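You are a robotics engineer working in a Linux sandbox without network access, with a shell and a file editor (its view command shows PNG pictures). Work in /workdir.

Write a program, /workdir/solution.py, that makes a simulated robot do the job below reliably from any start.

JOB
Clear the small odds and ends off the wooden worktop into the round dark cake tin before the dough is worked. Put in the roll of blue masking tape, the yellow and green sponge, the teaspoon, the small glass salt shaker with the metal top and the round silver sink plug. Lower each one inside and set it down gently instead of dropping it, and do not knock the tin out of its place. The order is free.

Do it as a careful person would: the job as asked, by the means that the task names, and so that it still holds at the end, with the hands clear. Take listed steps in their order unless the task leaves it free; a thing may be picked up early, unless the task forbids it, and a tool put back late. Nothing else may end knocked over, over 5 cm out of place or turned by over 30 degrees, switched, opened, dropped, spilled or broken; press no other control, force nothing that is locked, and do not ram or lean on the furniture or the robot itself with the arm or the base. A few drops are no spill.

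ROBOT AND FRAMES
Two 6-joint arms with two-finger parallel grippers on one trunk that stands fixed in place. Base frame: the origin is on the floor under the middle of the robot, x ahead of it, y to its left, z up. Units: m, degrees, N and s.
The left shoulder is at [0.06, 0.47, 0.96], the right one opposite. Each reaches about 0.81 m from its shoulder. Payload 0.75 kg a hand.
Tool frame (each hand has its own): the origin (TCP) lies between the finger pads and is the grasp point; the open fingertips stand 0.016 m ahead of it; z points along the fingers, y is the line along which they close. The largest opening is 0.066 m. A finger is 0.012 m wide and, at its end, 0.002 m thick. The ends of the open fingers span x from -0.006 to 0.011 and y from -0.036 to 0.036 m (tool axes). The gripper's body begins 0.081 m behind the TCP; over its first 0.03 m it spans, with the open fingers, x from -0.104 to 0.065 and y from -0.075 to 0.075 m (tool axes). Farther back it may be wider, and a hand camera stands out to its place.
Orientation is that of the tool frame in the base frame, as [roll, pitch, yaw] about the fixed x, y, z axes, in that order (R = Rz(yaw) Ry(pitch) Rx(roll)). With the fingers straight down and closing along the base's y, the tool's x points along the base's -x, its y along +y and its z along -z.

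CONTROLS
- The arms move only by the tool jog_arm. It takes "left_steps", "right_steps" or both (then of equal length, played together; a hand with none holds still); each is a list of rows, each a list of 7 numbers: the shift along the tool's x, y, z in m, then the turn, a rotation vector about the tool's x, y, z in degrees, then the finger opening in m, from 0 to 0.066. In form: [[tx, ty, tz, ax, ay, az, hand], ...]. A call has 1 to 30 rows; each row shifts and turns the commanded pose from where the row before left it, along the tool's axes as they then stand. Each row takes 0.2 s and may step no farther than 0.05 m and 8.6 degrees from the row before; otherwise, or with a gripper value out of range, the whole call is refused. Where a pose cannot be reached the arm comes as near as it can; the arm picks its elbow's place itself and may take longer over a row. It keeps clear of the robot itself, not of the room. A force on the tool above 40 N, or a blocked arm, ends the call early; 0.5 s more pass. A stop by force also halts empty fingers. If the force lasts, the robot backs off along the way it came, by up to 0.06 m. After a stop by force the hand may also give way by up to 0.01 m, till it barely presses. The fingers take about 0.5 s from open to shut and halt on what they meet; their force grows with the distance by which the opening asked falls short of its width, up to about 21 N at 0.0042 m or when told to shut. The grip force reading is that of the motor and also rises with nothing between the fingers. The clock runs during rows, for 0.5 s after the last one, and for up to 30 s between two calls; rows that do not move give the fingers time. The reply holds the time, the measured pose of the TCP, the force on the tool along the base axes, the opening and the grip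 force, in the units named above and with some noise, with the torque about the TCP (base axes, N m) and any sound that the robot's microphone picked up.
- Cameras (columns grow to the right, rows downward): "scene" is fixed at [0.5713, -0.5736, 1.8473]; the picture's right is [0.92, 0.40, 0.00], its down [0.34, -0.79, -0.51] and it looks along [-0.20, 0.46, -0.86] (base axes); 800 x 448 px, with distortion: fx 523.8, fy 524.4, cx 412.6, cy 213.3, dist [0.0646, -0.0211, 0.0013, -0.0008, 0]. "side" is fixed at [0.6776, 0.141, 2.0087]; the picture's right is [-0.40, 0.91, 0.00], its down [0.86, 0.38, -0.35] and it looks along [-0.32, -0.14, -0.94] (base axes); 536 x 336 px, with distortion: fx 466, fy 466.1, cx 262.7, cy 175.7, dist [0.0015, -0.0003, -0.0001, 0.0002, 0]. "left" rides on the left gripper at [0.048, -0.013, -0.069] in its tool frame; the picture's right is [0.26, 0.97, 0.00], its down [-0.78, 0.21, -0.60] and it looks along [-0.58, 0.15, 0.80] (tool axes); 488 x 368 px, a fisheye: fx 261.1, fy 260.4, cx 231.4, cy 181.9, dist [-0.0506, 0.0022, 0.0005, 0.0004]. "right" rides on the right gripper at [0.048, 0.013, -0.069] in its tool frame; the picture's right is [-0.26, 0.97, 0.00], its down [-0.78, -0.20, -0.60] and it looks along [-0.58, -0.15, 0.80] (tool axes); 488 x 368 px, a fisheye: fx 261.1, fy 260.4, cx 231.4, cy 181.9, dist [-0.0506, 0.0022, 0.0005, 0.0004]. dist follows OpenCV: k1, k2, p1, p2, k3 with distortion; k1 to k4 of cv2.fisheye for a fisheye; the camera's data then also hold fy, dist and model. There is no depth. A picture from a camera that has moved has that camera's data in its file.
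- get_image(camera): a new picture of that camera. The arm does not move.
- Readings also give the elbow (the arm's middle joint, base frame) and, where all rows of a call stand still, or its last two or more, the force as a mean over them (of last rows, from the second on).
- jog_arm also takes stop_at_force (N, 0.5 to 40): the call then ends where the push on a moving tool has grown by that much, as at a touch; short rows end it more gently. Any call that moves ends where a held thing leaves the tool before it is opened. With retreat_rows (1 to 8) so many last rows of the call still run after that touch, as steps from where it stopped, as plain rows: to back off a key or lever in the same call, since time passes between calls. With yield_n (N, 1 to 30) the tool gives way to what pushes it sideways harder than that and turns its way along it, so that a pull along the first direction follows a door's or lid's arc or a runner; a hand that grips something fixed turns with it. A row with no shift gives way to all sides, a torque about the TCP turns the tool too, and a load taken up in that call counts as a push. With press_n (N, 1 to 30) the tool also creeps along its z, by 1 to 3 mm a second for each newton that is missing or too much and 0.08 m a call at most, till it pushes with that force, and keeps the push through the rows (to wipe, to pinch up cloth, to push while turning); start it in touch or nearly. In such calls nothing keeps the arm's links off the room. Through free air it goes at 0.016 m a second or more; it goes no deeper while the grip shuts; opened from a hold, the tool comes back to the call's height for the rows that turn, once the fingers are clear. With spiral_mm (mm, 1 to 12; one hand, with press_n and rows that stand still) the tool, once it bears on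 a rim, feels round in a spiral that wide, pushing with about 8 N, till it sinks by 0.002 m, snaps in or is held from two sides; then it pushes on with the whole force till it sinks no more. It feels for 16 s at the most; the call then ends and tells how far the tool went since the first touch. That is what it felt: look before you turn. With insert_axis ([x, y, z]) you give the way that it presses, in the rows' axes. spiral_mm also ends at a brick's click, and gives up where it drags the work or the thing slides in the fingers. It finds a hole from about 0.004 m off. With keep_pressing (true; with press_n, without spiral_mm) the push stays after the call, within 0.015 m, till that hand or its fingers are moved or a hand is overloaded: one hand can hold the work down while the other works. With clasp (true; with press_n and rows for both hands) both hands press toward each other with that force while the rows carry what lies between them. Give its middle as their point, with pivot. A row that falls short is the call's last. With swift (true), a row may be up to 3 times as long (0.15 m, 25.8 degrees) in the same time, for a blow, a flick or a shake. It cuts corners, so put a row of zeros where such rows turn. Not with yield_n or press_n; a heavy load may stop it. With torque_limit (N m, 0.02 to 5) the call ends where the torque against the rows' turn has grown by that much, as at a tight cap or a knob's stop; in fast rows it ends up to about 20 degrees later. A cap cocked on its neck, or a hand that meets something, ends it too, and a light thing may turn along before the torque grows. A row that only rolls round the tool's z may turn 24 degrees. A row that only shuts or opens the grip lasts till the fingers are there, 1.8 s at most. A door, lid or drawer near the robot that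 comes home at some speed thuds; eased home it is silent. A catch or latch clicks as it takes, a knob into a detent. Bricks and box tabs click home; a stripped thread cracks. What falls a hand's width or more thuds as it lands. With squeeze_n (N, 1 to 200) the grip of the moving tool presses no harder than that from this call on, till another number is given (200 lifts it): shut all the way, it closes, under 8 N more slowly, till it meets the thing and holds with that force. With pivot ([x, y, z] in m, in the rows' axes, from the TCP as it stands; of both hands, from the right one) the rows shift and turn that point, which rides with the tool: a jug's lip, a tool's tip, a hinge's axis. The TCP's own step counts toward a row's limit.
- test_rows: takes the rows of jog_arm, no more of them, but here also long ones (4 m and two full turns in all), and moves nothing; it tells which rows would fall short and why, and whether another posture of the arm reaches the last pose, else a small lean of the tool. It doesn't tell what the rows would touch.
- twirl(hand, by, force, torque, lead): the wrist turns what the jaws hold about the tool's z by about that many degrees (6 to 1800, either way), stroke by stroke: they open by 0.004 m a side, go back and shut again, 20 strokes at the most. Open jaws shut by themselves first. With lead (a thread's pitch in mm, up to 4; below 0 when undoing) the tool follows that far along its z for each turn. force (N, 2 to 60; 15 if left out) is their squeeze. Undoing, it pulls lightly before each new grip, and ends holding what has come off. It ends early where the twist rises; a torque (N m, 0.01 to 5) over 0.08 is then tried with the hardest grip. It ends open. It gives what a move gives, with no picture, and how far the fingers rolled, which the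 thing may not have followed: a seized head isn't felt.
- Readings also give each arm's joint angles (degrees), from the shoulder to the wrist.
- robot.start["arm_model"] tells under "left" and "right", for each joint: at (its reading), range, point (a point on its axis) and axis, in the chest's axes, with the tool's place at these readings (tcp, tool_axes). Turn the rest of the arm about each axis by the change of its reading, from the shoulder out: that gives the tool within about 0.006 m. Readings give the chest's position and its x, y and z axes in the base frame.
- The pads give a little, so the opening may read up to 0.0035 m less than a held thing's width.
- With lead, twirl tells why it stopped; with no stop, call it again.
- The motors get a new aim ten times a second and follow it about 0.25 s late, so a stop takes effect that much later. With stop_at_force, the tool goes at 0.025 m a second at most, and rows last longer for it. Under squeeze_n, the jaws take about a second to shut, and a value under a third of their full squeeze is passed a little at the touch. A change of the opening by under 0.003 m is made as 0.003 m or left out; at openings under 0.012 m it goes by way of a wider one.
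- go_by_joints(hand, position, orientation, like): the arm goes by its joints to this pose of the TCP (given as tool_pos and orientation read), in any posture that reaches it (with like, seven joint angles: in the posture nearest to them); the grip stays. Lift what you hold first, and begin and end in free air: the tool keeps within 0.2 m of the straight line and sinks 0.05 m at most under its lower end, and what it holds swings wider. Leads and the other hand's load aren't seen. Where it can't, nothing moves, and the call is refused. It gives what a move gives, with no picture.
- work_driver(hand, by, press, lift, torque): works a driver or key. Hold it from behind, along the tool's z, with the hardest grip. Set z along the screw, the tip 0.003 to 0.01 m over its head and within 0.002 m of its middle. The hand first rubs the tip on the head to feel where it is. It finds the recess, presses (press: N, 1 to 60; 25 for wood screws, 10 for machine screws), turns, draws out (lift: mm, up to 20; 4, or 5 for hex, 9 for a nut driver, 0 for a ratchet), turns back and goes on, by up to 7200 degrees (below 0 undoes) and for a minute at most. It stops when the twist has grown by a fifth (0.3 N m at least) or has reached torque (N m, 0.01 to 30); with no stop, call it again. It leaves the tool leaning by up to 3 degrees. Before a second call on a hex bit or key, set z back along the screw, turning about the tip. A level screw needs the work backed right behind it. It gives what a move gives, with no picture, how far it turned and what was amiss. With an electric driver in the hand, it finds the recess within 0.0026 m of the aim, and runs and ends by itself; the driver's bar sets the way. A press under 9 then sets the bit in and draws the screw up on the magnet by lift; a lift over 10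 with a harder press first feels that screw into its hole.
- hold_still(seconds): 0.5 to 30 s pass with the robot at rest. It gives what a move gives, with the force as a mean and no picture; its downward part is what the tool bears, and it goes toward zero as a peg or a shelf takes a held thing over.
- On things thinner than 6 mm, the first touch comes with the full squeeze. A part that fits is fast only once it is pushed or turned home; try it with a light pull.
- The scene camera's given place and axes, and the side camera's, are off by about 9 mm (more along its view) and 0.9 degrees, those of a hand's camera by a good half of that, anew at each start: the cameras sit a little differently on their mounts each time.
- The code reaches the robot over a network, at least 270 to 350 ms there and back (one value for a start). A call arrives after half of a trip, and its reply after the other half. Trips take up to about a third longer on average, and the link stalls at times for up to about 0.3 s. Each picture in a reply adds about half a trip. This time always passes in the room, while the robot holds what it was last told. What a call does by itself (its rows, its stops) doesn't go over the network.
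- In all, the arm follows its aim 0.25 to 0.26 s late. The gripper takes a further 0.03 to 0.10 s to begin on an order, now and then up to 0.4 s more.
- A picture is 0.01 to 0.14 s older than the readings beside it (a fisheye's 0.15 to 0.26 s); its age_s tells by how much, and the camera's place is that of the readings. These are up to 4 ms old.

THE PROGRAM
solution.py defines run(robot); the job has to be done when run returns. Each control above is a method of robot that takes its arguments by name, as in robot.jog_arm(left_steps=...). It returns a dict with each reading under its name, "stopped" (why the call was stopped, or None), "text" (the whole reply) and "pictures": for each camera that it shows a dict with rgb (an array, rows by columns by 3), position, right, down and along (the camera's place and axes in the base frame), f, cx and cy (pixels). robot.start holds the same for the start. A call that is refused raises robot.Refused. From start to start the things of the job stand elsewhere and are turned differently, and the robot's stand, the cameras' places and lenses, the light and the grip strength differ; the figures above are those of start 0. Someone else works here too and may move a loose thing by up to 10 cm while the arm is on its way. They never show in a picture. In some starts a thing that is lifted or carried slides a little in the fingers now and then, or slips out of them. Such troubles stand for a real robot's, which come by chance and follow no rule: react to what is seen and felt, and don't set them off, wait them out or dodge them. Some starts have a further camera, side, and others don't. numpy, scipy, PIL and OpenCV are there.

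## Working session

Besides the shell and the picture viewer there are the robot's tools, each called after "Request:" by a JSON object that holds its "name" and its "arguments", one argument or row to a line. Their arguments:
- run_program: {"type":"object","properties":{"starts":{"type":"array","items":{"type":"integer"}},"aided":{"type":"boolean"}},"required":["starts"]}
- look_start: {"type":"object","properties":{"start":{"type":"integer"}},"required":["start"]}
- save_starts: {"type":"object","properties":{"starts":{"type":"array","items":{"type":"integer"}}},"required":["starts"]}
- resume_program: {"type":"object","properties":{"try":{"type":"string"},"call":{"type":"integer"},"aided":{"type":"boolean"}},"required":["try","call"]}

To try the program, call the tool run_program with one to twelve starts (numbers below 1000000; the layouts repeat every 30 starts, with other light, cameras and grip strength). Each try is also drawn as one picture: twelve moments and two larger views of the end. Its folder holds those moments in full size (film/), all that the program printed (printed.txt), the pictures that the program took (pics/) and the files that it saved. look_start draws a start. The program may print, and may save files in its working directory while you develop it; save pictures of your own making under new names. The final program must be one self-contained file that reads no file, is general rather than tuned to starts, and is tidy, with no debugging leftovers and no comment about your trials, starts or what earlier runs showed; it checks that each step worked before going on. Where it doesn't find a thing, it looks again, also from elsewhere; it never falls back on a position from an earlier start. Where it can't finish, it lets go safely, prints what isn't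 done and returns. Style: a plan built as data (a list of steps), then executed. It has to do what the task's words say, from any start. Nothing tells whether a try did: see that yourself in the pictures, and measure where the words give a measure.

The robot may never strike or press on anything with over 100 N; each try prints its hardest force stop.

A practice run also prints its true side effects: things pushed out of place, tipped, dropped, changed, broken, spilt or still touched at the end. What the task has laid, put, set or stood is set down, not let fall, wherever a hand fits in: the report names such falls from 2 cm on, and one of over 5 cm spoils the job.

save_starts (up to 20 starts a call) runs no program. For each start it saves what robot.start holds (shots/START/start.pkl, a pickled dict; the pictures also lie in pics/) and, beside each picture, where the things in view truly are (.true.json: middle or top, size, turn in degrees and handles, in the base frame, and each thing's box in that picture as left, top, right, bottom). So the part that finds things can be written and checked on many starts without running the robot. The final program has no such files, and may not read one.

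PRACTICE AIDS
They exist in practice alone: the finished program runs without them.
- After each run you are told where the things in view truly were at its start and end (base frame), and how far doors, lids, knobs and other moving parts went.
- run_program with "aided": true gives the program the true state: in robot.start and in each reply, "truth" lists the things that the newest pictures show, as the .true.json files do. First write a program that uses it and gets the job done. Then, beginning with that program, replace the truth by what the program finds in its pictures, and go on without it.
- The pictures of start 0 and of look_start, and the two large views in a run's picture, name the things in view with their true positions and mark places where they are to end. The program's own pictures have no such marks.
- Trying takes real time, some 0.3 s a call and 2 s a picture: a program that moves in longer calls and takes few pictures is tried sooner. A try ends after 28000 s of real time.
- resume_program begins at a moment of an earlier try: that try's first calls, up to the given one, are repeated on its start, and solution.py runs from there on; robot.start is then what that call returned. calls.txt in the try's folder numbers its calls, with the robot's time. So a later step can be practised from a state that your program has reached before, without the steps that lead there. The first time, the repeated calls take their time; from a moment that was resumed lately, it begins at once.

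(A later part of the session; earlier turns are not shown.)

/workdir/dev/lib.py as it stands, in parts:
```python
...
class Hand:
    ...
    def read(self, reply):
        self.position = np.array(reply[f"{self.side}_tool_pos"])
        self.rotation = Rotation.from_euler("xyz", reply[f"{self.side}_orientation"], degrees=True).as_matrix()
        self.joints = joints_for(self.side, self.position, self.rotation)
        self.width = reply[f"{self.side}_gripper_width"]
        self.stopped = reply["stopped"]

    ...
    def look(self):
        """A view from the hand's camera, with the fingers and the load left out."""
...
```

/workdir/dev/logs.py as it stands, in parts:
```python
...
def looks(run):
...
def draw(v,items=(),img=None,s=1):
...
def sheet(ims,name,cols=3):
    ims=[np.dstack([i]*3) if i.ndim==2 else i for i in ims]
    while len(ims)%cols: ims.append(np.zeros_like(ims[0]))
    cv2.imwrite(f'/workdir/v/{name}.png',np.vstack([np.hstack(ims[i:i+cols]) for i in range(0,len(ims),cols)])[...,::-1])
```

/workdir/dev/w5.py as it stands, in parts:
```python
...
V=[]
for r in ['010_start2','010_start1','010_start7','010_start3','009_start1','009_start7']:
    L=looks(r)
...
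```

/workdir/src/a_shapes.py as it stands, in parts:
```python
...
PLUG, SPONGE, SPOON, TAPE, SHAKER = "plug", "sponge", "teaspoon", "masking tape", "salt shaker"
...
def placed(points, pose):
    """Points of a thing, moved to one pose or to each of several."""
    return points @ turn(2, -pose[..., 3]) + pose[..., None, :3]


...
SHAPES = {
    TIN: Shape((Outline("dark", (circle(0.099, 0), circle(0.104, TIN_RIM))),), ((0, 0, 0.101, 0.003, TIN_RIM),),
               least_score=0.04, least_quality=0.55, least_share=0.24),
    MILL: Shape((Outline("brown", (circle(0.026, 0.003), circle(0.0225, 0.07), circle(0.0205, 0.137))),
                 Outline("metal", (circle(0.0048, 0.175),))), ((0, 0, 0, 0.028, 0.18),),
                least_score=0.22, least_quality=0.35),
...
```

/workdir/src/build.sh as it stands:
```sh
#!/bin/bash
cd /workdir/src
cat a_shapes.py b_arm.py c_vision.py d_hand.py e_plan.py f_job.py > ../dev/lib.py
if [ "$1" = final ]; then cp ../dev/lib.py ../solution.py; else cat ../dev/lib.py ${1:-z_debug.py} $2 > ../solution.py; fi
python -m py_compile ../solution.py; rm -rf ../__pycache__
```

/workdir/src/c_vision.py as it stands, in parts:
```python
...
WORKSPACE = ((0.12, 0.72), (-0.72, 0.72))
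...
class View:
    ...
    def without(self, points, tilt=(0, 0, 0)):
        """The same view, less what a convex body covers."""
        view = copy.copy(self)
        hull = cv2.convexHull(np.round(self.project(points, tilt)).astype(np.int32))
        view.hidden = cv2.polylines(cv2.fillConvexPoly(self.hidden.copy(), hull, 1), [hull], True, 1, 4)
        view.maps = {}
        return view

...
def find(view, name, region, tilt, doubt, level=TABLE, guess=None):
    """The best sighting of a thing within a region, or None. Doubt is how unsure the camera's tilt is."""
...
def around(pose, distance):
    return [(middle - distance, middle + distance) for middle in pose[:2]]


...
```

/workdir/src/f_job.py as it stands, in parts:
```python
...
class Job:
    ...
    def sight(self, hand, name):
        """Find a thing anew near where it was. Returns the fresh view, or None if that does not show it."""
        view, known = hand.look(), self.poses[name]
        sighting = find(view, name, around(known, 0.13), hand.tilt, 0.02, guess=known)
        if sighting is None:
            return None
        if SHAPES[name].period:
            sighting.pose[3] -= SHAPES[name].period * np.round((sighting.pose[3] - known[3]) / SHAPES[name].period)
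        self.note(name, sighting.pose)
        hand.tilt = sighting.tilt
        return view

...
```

```bash
cd /workdir/dev; cat > w8.py <<'E'
from logs import *
ims=[]
for run,ids in [('009_start1',[5,6,7]),('009_start7',[6,7]),('010_start2',[0,1,2,3,4,5,6])]:
    L=looks(run)
    for i in ids:
        w=L[i];s=find(w,SHAKER,(WORKSPACE[0],around(w.origin,.25)[1]),np.zeros(3),.01)
        ims.append(draw(w,[] if s is None else [(SHAPES[SHAKER].outlines,np.r_[s.pose,s.tilt],(0,255,0))]))
        cv2.putText(ims[-1],f'{run} {i} {s and round(s.quality,2)} {s and round(s.share,2)}',(5,360),0,.6,(255,255,0),1)
sheet(ims,'w8',4)
E
python w8.py
```

```text
(no output)
```

View /workdir/v/w8.png

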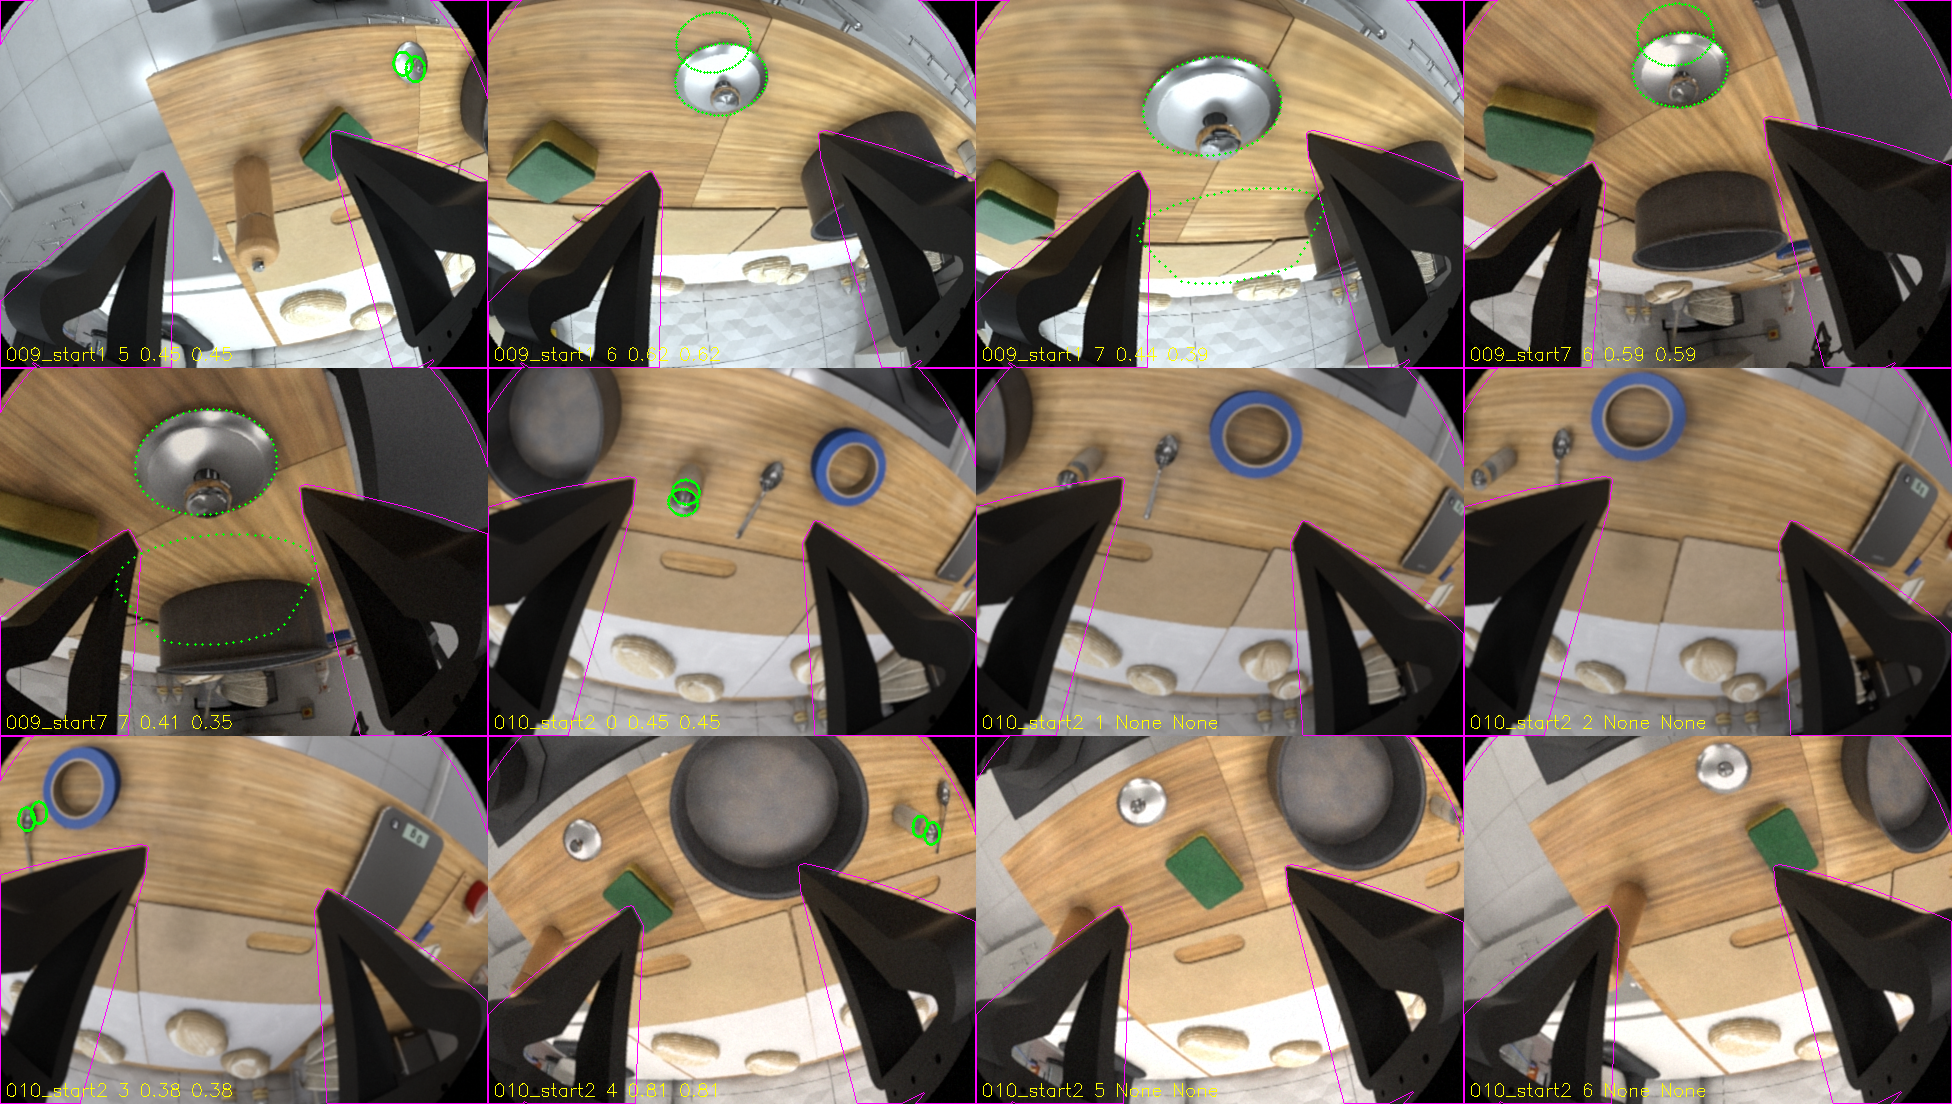

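```bash
cd /workdir/src; cat > ../dev/ed.py <<'E'
def sub(f,*pairs):
    f='/workdir/src/'+f
    s=open(f).read()
    for a,b in pairs:
        assert s.count(a)==1,(f,a,s.count(a))
        s=s.replace(a,b)
    open(f,'w').write(s)
def cut(f,a,b,new):
    f='/workdir/src/'+f
    s=open(f).read();i=s.index(a);j=s.index(b,i) if b else len(s)
    open(f,'w').write(s[:i]+new+s[j:])
E
PYTHONPATH=../dev python - <<'E'
from ed import *
sub('f_job.py',('''        view, known = hand.look(), self.poses[name]
        sighting = find(view, name, around(known, 0.13), hand.tilt, 0.02, guess=known)
''','''        view, known = hand.look(), self.poses[name]
        for other in {PLUG, SPOON} & set(self.poses) - self.packed if name == SHAKER else ():
            view = view.without(placed(SHAPES[other].skin, self.poses[other]), hand.tilt)
        sighting = find(view, name, around(known, 0.13), hand.tilt, 0.02, guess=known)
'''))
E
./build.sh
```

```text
(no output)
```

Request:
{"name": "run_program", "arguments": {
  "starts": [0,2,3,4,5,7,9,10,13,14,26,28],
  "aided": true
}}

```text
start 0: the program ran to its end; ended at 314 s after 139 calls; force stops 2, the hardest at 40 N; side effects: none; picture: runs/013_start0/film.png
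truly, at the start (base frame, m): masking tape middle [0.379, 0.399, 0.912], turned -143.0 degrees; cake tin middle [0.483, 0.01, 0.937], turned -90.0 degrees; sponge middle [0.483, -0.344, 0.916]; teaspoon middle [0.527, 0.19, 0.907], turned 39.0 degrees; salt shaker middle [0.38, 0.205, 0.944], turned -164.0 degrees; plug middle [0.455, -0.182, 0.913], turned -117.0 degrees; salt mill middle [0.5, -0.48, 0.99], turned -90.0 degrees
truly, at the end (base frame, m): masking tape middle [0.379, 0.399, 0.912], turned -143.0 degrees; cake tin middle [0.483, 0.01, 0.937], turned -90.0 degrees; sponge middle [0.483, -0.344, 0.916]; teaspoon middle [0.527, 0.19, 0.907], turned 39.0 degrees; salt shaker middle [0.38, 0.205, 0.944], turned -164.0 degrees; plug middle [0.353, -0.11, 0.913], turned -125.0 degrees; salt mill middle [0.5, -0.48, 0.99], turned -90.0 degrees
truly, parts that move: kitchen scale tare button slides from 0 (shut) to 2 (open) mm: -0 at the start, -0 to -0 on the way, -0 at the end; top tool unit drawer slides from 0 (shut) to 475 (open) mm: 0 at the start, 0 to 0 on the way, 0 at the end
g: it has left the fingers
   !! 314s stopped in row 3 (left hand): the force on the tool passed its limit at 40 N (the readings are from after the stop); the commanded pose is now the measured one []
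Traceback (most recent call last):
  File "solution.py", line 1103, in run
    self.execute(plan[0])
    ~~~~~~~~~~~~^^^^^^^^^
  File "solution.py", line 1162, in _execute
    print(f"   step lean {np.degrees(s.lean):.0f} hold {np.round(s.hold, 3).tolist()} room {j.room_to_pick(s) * 1e3:.0f} from {s.source.round(3).tolist()} to {s.goal.round(3).tolist()}"); _exec(j, s)
                                                                                                                                                                                            ~~~~~^^^^^^
  File "solution.py", line 1078, in execute
    self.put_in_tin(step)
    ~~~~~~~~~~~~~~~^^^^^^
  File "solution.py", line 1050, in put_in_tin
    hand.travel(over, rotation, self.solids(name), 0.02)
    ~~~~~~~~~~~^^^^^^^^^^^^^^^^^^^^^^^^^^^^^^^^^^^^^^^^^
  File "solution.py", line 586, in travel
    self.go(lambda: self.route(position, rotation, solids, margin), 0.03)
    ~~~~~~~^^^^^^^^^^^^^^^^^^^^^^^^^^^^^^^^^^^^^^^^^^^^^^^^^^^^^^^^^^^^^^
  File "solution.py", line 549, in go
    self.check_load()
    ~~~~~~~~~~~~~~~^^
  File "solution.py", line 558, in check_load
    raise Slip("it has left the fingers")
<run_path>.Slip: it has left the fingers

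During handling of the above exception, another exception occurred:

Traceback (most recent call last):
  File "solution.py", line 1180, in run
    try: _JOB[0].run()
         ~~~~~~~~~~~^^
  File "solution.py", line 1106, in run
    self.let_go()
    ~~~~~~~~~~~^^
  File "solution.py", line 1092, in let_go
    hand.move(hand.position + 0.08 * UP, tolerance=0.1)
    ~~~~~~~~~^^^^^^^^^^^^^^^^^^^^^^^^^^^^^^^^^^^^^^^^^^
  File "solution.py", line 563, in move
    self.go(lambda: paced(self.side, straight(self.side, (self.position, self.rotation), end), speed), tolerance)
    ~~~~~~~^^^^^^^^^^^^^^^^^^^^^^^^^^^^^^^^^^^^^^^^^^^^^^^^^^^^^^^^^^^^^^^^^^^^^^^^^^^^^^^^^^^^^^^^^^^^^^^^^^^^^^
  File "solution.py", line 553, in go
    raise Setback(f"the {self.side} hand ended {short * 1000:.0f} mm short ({self.stopped or 'held up'})")
<run_path>.Setback: the left hand ended 51 mm short (stopped in row 3 (left hand): the force on the tool passed its limit at 40 N (the readings are from after the stop); the commanded pose is now the measured one)

cpu 54 robot 314.1

start 2: the program ran to its end; ended at 512 s after 233 calls; force stops 0; side effects: none; picture: runs/013_start2/film.png
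truly, at the start (base frame, m): masking tape middle [0.307, 0.322, 0.912], turned 73.0 degrees; cake tin middle [0.317, -0.084, 0.937], turned -8.0 degrees; sponge middle [0.389, -0.297, 0.916]; teaspoon middle [0.402, 0.215, 0.907], turned 173.0 degrees; salt shaker middle [0.383, 0.118, 0.944], turned 7.0 degrees; plug middle [0.272, -0.339, 0.913], turned -60.0 degrees
truly, at the end (base frame, m): masking tape middle [0.291, -0.092, 0.942], turned 18.0 degrees; cake tin middle [0.317, -0.085, 0.937], turned -8.0 degrees; sponge middle [0.293, -0.123, 0.92]; teaspoon middle [0.275, -0.116, 0.939], turned -43.0 degrees; salt shaker middle [0.322, -0.025, 0.948], turned -20.0 degrees; plug middle [0.368, -0.077, 0.917], turned -33.0 degrees; salt mill middle [0.4, -0.53, 0.99], turned -90.0 degrees; kitchen scale tare button middle [0.259, 0.755, 0.919], slid to -0.0 (shut 0.0, open 0.002); kitchen scale middle [0.345, 0.81, 0.909], turned -90.0 degrees
truly, parts that move: kitchen scale tare button slides from 0 (shut) to 2 (open) mm: -0 at the start, -0 to -0 on the way, -0 at the end; top tool unit drawer slides from 0 (shut) to 475 (open) mm: 0 at the start, 0 to 0 on the way, 0 at the end; right pantry cupboard door turns from 0 (shut) to 108 (open) degrees: 0 at the start, 0 to 0 on the way, 0 at the end
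   !! 84s stopped in row 9 (right hand): the held thing left the tool; the commanded pose is now the measured one []
plug: it has left the fingers
salt shaker: it met something at +22 mm
All five things are in the tin.
cpu 73 robot 512.3

start 3: the program ran to its end; ended at 500 s after 221 calls; force stops 0; side effects: none; picture: runs/013_start3/film.png
truly, at the start (base frame, m): masking tape middle [0.445, 0.349, 0.912], turned -164.0 degrees; cake tin middle [0.413, -0.088, 0.937], turned -93.0 degrees; sponge middle [0.427, -0.355, 0.916]; teaspoon middle [0.447, 0.149, 0.907], turned -122.0 degrees; salt shaker middle [0.302, 0.212, 0.944], turned -122.0 degrees; plug middle [0.322, -0.355, 0.913], turned 146.0 degrees
truly, at the end (base frame, m): masking tape middle [0.399, -0.081, 0.942], turned 125.0 degrees; cake tin middle [0.413, -0.088, 0.937], turned -92.0 degrees; sponge middle [0.381, -0.117, 0.92]; teaspoon middle [0.374, -0.096, 0.938], turned -71.0 degrees; salt shaker middle [0.313, 0.042, 0.944], turned -134.0 degrees; plug middle [0.462, -0.104, 0.917], turned 164.0 degrees; salt mill middle [0.45, -0.53, 0.99], turned -90.0 degrees; kitchen scale tare button middle [0.309, 0.755, 0.919], slid to -0.0 (shut 0.0, open 0.002); kitchen scale middle [0.395, 0.81, 0.909], turned -90.0 degrees
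truly, parts that move: kitchen scale tare button slides from 0 (shut) to 2 (open) mm: -0 at the start, -0 to -0 on the way, -0 at the end; right pantry cupboard door turns from 0 (shut) to 108 (open) degrees: 0 at the start, 0 to 0 on the way, 0 at the end
   !! 197s stopped in row 5 (left hand): the held thing left the tool; the commanded pose is now the measured one []
teaspoon: it has left the fingers
salt shaker: left hand, to a handier place
salt shaker: it met something at +29 mm
Not done: salt shaker
cpu 60 robot 499.6

start 4: the program ran to its end; ended at 333 s after 147 calls; force stops 0; side effects: none; picture: runs/013_start4/film.png
truly, at the start (base frame, m): masking tape middle [0.427, 0.397, 0.912], turned -32.0 degrees; cake tin middle [0.436, -0.014, 0.937], turned 104.0 degrees; sponge middle [0.515, -0.328, 0.916]; teaspoon middle [0.557, 0.303, 0.907], turned 71.0 degrees; salt shaker middle [0.464, 0.274, 0.944], turned -29.0 degrees; plug middle [0.368, -0.201, 0.913], turned -93.0 degrees; salt mill middle [0.5, -0.53, 0.99], turned -90.0 degrees
truly, at the end (base frame, m): masking tape middle [0.431, 0.015, 0.952], turned -63.0 degrees; cake tin middle [0.433, -0.015, 0.937], turned 104.0 degrees; sponge middle [0.421, 0.014, 0.92]; teaspoon middle [0.436, 0.011, 0.937], turned 162.0 degrees; salt shaker middle [0.424, -0.079, 0.948], turned -59.0 degrees; plug middle [0.485, -0.024, 0.917], turned -93.0 degrees; salt mill middle [0.5, -0.53, 0.99], turned -90.0 degrees; kitchen scale middle [0.445, 0.81, 0.909], turned -90.0 degrees
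truly, parts that move: kitchen scale tare button slides from 0 (shut) to 2 (open) mm: -0 at the start, -0 to -0 on the way, -0 at the end; top tool unit drawer slides from 0 (shut) to 475 (open) mm: 0 at the start, 0 to 0 on the way, 0 at the end
All five things are in the tin.
cpu 35 robot 332.8

start 5: the program ran to its end; ended at 354 s after 154 calls; force stops 0; side effects: none; picture: runs/013_start5/film.png
truly, at the start (base frame, m): masking tape middle [0.494, 0.385, 0.912], turned -173.0 degrees; cake tin middle [0.401, 0.009, 0.937], turned 175.0 degrees; sponge middle [0.498, -0.2, 0.916]; teaspoon middle [0.508, 0.249, 0.907], turned -22.0 degrees; salt shaker middle [0.407, 0.16, 0.944], turned 87.0 degrees; plug middle [0.383, -0.183, 0.913], turned -106.0 degrees; salt mill middle [0.5, -0.48, 0.99], turned -90.0 degrees
truly, at the end (base frame, m): masking tape middle [0.403, 0.046, 0.948], turned 83.0 degrees; cake tin middle [0.402, 0.01, 0.937], turned 175.0 degrees; sponge middle [0.397, 0.053, 0.92]; teaspoon middle [0.353, 0.003, 0.911], turned -67.0 degrees; salt shaker middle [0.433, -0.049, 0.928], turned 109.0 degrees; plug middle [0.454, -0.013, 0.917], turned -103.0 degrees; salt mill middle [0.5, -0.48, 0.99], turned -90.0 degrees; kitchen scale tare button middle [0.359, 0.805, 0.919], slid to -0.0 (shut 0.0, open 0.002)
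truly, parts that move: kitchen scale tare button slides from 0 (shut) to 2 (open) mm: -0 at the start, -0 to -0 on the way, -0 at the end; right pantry cupboard door turns from 0 (shut) to 108 (open) degrees: 0 at the start, 0 to 0 on the way, 0 at the end; top tool unit drawer slides from 0 (shut) to 475 (open) mm: 0 at the start, 0 to 0 on the way, 0 at the end
All five things are in the tin.
cpu 50 robot 354.3

start 7: the program ran to its end; ended at 314 s after 145 calls; force stops 0; side effects: none; picture: runs/013_start7/film.png
truly, at the start (base frame, m): masking tape middle [0.319, 0.438, 0.912], turned 104.0 degrees; cake tin middle [0.383, 0.01, 0.937], turned -90.0 degrees; sponge middle [0.407, -0.242, 0.916]; teaspoon middle [0.39, 0.224, 0.907], turned -64.0 degrees; salt shaker middle [0.243, 0.157, 0.944], turned 133.0 degrees; plug middle [0.287, -0.206, 0.913], turned 118.0 degrees; salt mill middle [0.4, -0.48, 0.99], turned -90.0 degrees
truly, at the end (base frame, m): masking tape middle [0.395, 0.029, 0.95], turned 57.0 degrees; cake tin middle [0.383, 0.01, 0.937], turned -90.0 degrees; sponge middle [0.416, 0.032, 0.92]; teaspoon middle [0.393, 0.036, 0.935], turned -36.0 degrees; salt shaker middle [0.353, -0.05, 0.948], turned 118.0 degrees; plug middle [0.332, 0.022, 0.917], turned 132.0 degrees; salt mill middle [0.4, -0.48, 0.99], turned -90.0 degrees
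truly, parts that move: kitchen scale tare button slides from 0 (shut) to 2 (open) mm: -0 at the start, -0 to -0 on the way, -0 at the end; right pantry cupboard door turns from 0 (shut) to 108 (open) degrees: 0 at the start, 0 to 0 on the way, 0 at the end; left pantry cupboard door turns from 0 (shut) to 108 (open) degrees: 0 at the start, 0 to 0 on the way, 0 at the end
All five things are in the tin.
cpu 45 robot 313.5

start 9: the program ran to its end; ended at 335 s after 152 calls; force stops 0; side effects: none; picture: runs/013_start9/film.png
truly, at the start (base frame, m): masking tape middle [0.378, 0.396, 0.912], turned -28.0 degrees; cake tin middle [0.398, 0.006, 0.937], turned -163.0 degrees; sponge middle [0.476, -0.205, 0.916]; teaspoon middle [0.48, 0.209, 0.908], turned -21.0 degrees; salt shaker middle [0.345, 0.202, 0.944], turned -88.0 degrees; plug middle [0.376, -0.276, 0.913], turned 159.0 degrees; salt mill middle [0.45, -0.43, 0.99], turned -90.0 degrees
truly, at the end (base frame, m): masking tape middle [0.397, 0.032, 0.952], turned -57.0 degrees; cake tin middle [0.398, 0.006, 0.937], turned -163.0 degrees; sponge middle [0.386, 0.038, 0.92]; teaspoon middle [0.392, 0.031, 0.939], turned 7.0 degrees; salt shaker middle [0.389, -0.055, 0.948], turned -103.0 degrees; plug middle [0.448, -0.005, 0.917], turned 177.0 degrees; salt mill middle [0.45, -0.43, 0.99], turned -90.0 degrees
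truly, parts that move: kitchen scale tare button slides from 0 (shut) to 2 (open) mm: -0 at the start, -0 to -0 on the way, -0 at the end; right pantry cupboard door turns from 0 (shut) to 108 (open) degrees: 0 at the start, 0 to 0 on the way, 0 at the end
All five things are in the tin.
cpu 50 robot 335.3

start 10: the program ran to its end; ended at 629 s after 257 calls; force stops 0; side effects: none; picture: runs/013_start10/film.png
truly, at the start (base frame, m): masking tape middle [0.377, 0.376, 0.912], turned -140.0 degrees; cake tin middle [0.433, -0.09, 0.937], turned -90.0 degrees; sponge middle [0.43, -0.284, 0.916]; teaspoon middle [0.407, 0.043, 0.907], turned 179.0 degrees; salt shaker middle [0.311, 0.238, 0.944], turned -21.0 degrees; plug middle [0.305, -0.402, 0.913], turned 68.0 degrees
truly, at the end (base frame, m): masking tape middle [0.423, -0.115, 0.948], turned -133.0 degrees; cake tin middle [0.434, -0.089, 0.937], turned -90.0 degrees; sponge middle [0.412, -0.121, 0.92]; teaspoon middle [0.407, 0.043, 0.907], turned 179.0 degrees; salt shaker middle [0.433, -0.018, 0.948], turned -17.0 degrees; plug middle [0.487, -0.079, 0.917], turned 59.0 degrees; salt mill middle [0.45, -0.58, 0.99], turned -90.0 degrees; kitchen scale middle [0.395, 0.76, 0.909], turned -90.0 degrees
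truly, parts that move: kitchen scale tare button slides from 0 (shut) to 2 (open) mm: -0 at the start, -0 to -0 on the way, -0 at the end; right pantry cupboard door turns from 0 (shut) to 108 (open) degrees: 0 at the start, 0 to 0 on the way, 0 at the end; top tool unit drawer slides from 0 (shut) to 475 (open) mm: 0 at the start, 0 to 0 on the way, 0 at the end; left pantry cupboard door turns from 0 (shut) to 108 (open) degrees: 0 at the start, 0 to 0 on the way, 0 at the end; second tool unit drawer slides from 0 (shut) to 475 (open) mm: 0 at the start, 0 to 0 on the way, 0 at the end
   !! 81s stopped in row 8 (right hand): the held thing left the tool; the commanded pose is now the measured one []
plug: it has left the fingers
   !! 157s stopped in row 11 (right hand): the held thing left the tool; the commanded pose is now the measured one []
plug: it has left the fingers
teaspoon: right hand, to a handier place
teaspoon: right hand, to a handier place
teaspoon: right hand, to a handier place
   !! 360s stopped in row 13 (left hand): the held thing left the tool; the commanded pose is now the measured one []
masking tape: it has left the fingers
salt shaker: left hand, to a handier place
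Not done: teaspoon
cpu 108 robot 628.8

start 13: the program ran to its end; ended at 464 s after 203 calls; force stops 0; side effects: none; picture: runs/013_start13/film.png
truly, at the start (base frame, m): masking tape middle [0.426, 0.355, 0.912], turned 93.0 degrees; cake tin middle [0.384, -0.053, 0.937], turned 94.0 degrees; sponge middle [0.49, -0.24, 0.916]; teaspoon middle [0.383, 0.133, 0.907], turned 9.0 degrees; salt shaker middle [0.379, 0.208, 0.944], turned 83.0 degrees; plug middle [0.396, -0.255, 0.913], turned -51.0 degrees; salt mill middle [0.45, -0.48, 0.99], turned -90.0 degrees
truly, at the end (base frame, m): masking tape middle [0.386, -0.077, 0.952], turned 67.0 degrees; cake tin middle [0.384, -0.053, 0.937], turned 94.0 degrees; sponge middle [0.362, -0.088, 0.92]; teaspoon middle [0.364, -0.067, 0.94], turned -62.0 degrees; salt shaker middle [0.375, 0.005, 0.948], turned 68.0 degrees; plug middle [0.436, -0.04, 0.917], turned -40.0 degrees; salt mill middle [0.45, -0.48, 0.99], turned -90.0 degrees; kitchen scale tare button middle [0.309, 0.805, 0.919], slid to -0.0 (shut 0.0, open 0.002)
truly, parts that move: kitchen scale tare button slides from 0 (shut) to 2 (open) mm: -0 at the start, -0 to -0 on the way, -0 at the end
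teaspoon: left hand, to a handier place
   !! 208s stopped in row 5 (left hand): the held thing left the tool; the commanded pose is now the measured one []
teaspoon: it has left the fingers
teaspoon: left hand, to a handier place
All five things are in the tin.
cpu 62 robot 463.9

start 14: the program ran to its end; ended at 454 s after 199 calls; force stops 1, the hardest at 40 N; side effects: none; picture: runs/013_start14/film.png
truly, at the start (base frame, m): masking tape middle [0.399, 0.407, 0.912], turned 13.0 degrees; cake tin middle [0.455, -0.106, 0.937], turned -2.0 degrees; sponge middle [0.54, -0.29, 0.916]; teaspoon middle [0.504, 0.157, 0.907], turned -171.0 degrees; salt shaker middle [0.384, 0.107, 0.944], turned 2.0 degrees; plug middle [0.45, -0.335, 0.913], turned 67.0 degrees; salt mill middle [0.5, -0.53, 0.99], turned -90.0 degrees
truly, at the end (base frame, m): masking tape middle [0.42, -0.094, 0.954], turned -61.0 degrees; cake tin middle [0.455, -0.106, 0.937], turned -2.0 degrees; sponge middle [0.419, -0.088, 0.92]; teaspoon middle [0.446, -0.098, 0.94], turned 135.0 degrees; salt shaker middle [0.507, -0.064, 0.948], turned -27.0 degrees; plug middle [0.494, -0.137, 0.917], turned 82.0 degrees; salt mill middle [0.5, -0.53, 0.99], turned -90.0 degrees; kitchen scale tare button middle [0.359, 0.755, 0.919], slid to -0.0 (shut 0.0, open 0.002); kitchen scale middle [0.445, 0.81, 0.909], turned -90.0 degrees
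truly, parts that move: kitchen scale tare button slides from 0 (shut) to 2 (open) mm: -0 at the start, -0 to -0 on the way, -0 at the end; top tool unit drawer slides from 0 (shut) to 475 (open) mm: 0 at the start, 0 to 0 on the way, 0 at the end
teaspoon: left hand, to a handier place
   !! 350s stopped in row 7 (right hand): the force on the tool passed its limit at 40 N (the readings are from after the stop); the commanded pose is now the measured one []
salt shaker: the right hand ended 189 mm short (stopped in row 7 (right hand): the force on the tool passed its limit at 40 N (the readings are from after the stop); the commanded pose is now the measured one)
All five things are in the tin.
cpu 47 robot 454.2

start 26: the program ran to its end; ended at 829 s after 335 calls; force stops 1, the hardest at 41 N; side effects: none; picture: runs/013_start26/film.png
truly, at the start (base frame, m): masking tape middle [0.389, 0.314, 0.912], turned 146.0 degrees; cake tin middle [0.38, -0.142, 0.937], turned -97.0 degrees; sponge middle [0.452, -0.482, 0.916]; teaspoon middle [0.459, 0.067, 0.907], turned -87.0 degrees; salt shaker middle [0.385, 0.166, 0.944], turned 88.0 degrees; plug middle [0.478, -0.361, 0.913], turned -142.0 degrees; kitchen scale tare button middle [0.309, 0.705, 0.919], slid to -0.0 (shut 0.0, open 0.002); kitchen scale middle [0.395, 0.76, 0.909], turned -90.0 degrees
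truly, at the end (base frame, m): masking tape middle [0.358, -0.141, 0.947], turned 104.0 degrees; cake tin middle [0.38, -0.142, 0.937], turned -97.0 degrees; sponge middle [0.343, -0.131, 0.92]; teaspoon middle [0.314, 0.084, 0.907], turned -98.0 degrees; salt shaker middle [0.381, 0.01, 0.919], turned 74.0 degrees; plug middle [0.408, -0.183, 0.917], turned -132.0 degrees; salt mill middle [0.45, -0.58, 0.99], turned -90.0 degrees; kitchen scale tare button middle [0.309, 0.705, 0.919], slid to -0.0 (shut 0.0, open 0.002); kitchen scale middle [0.395, 0.76, 0.909], turned -90.0 degrees
truly, parts that move: kitchen scale tare button slides from 0 (shut) to 2 (open) mm: -0 at the start, -0 to -0 on the way, -0 at the end; left pantry cupboard door turns from 0 (shut) to 108 (open) degrees: 0 at the start, 0 to 0 on the way, 0 at the end; top tool unit drawer slides from 0 (shut) to 475 (open) mm: 0 at the start, 0 to 0 on the way, 0 at the end; second tool unit drawer slides from 0 (shut) to 475 (open) mm: 0 at the start, 0 to 0 on the way, 0 at the end
   !! 152s stopped in row 7 (right hand): the force on the tool passed its limit at 41 N (the readings are from after the stop); the commanded pose is now the measured one []
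sponge: the right hand ended 35 mm short (stopped in row 7 (right hand): the force on the tool passed its limit at 41 N (the readings are from after the stop); the commanded pose is now the measured one)
teaspoon: left hand, to a handier place
teaspoon: the tin is not where it was
teaspoon: the tin is not where it was
teaspoon: the tin is not where it was
salt shaker: left hand, to a handier place
   !! 738s None ["left hand out of reach, approached as far as the arm can: row 1 (row 1: the arm can't take that pose from this posture; short by 0.0 m and 3.0 degrees)"]
salt shaker: the salt shaker is not where it was
Not done: teaspoon, salt shaker
cpu 125 robot 829.0

start 28: the program ran to its end; ended at 346 s after 147 calls; force stops 0; side effects: none; picture: runs/013_start28/film.png
truly, at the start (base frame, m): masking tape middle [0.384, 0.438, 0.912], turned 16.0 degrees; cake tin middle [0.378, 0.05, 0.937], turned -160.0 degrees; sponge middle [0.471, -0.16, 0.916]; teaspoon middle [0.427, 0.298, 0.907], turned 41.0 degrees; salt shaker middle [0.315, 0.267, 0.944], turned -148.0 degrees; plug middle [0.433, -0.267, 0.913], turned 146.0 degrees; salt mill middle [0.45, -0.48, 0.99], turned -90.0 degrees
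truly, at the end (base frame, m): masking tape middle [0.382, 0.073, 0.952], turned -28.0 degrees; cake tin middle [0.378, 0.05, 0.937], turned -160.0 degrees; sponge middle [0.372, 0.084, 0.92]; teaspoon middle [0.38, 0.073, 0.938], turned -177.0 degrees; salt shaker middle [0.358, -0.012, 0.948], turned -178.0 degrees; plug middle [0.427, 0.028, 0.917], turned 161.0 degrees; salt mill middle [0.45, -0.48, 0.99], turned -90.0 degrees; kitchen scale tare button middle [0.309, 0.805, 0.919], slid to -0.0 (shut 0.0, open 0.002)
truly, parts that move: kitchen scale tare button slides from 0 (shut) to 2 (open) mm: -0 at the start, -0 to -0 on the way, -0 at the end; right pantry cupboard door turns from 0 (shut) to 108 (open) degrees: 0 at the start, 0 to 0 on the way, 0 at the end; left pantry cupboard door turns from 0 (shut) to 108 (open) degrees: 0 at the start, 0 to 0 on the way, 0 at the end; top tool unit drawer slides from 0 (shut) to 475 (open) mm: 0 at the start, 0 to 0 on the way, 0 at the end; second tool unit drawer slides from 0 (shut) to 475 (open) mm: 0 at the start, 0 to 0 on the way, 0 at the end
All five things are in the tin.
cpu 42 robot 346.3
```

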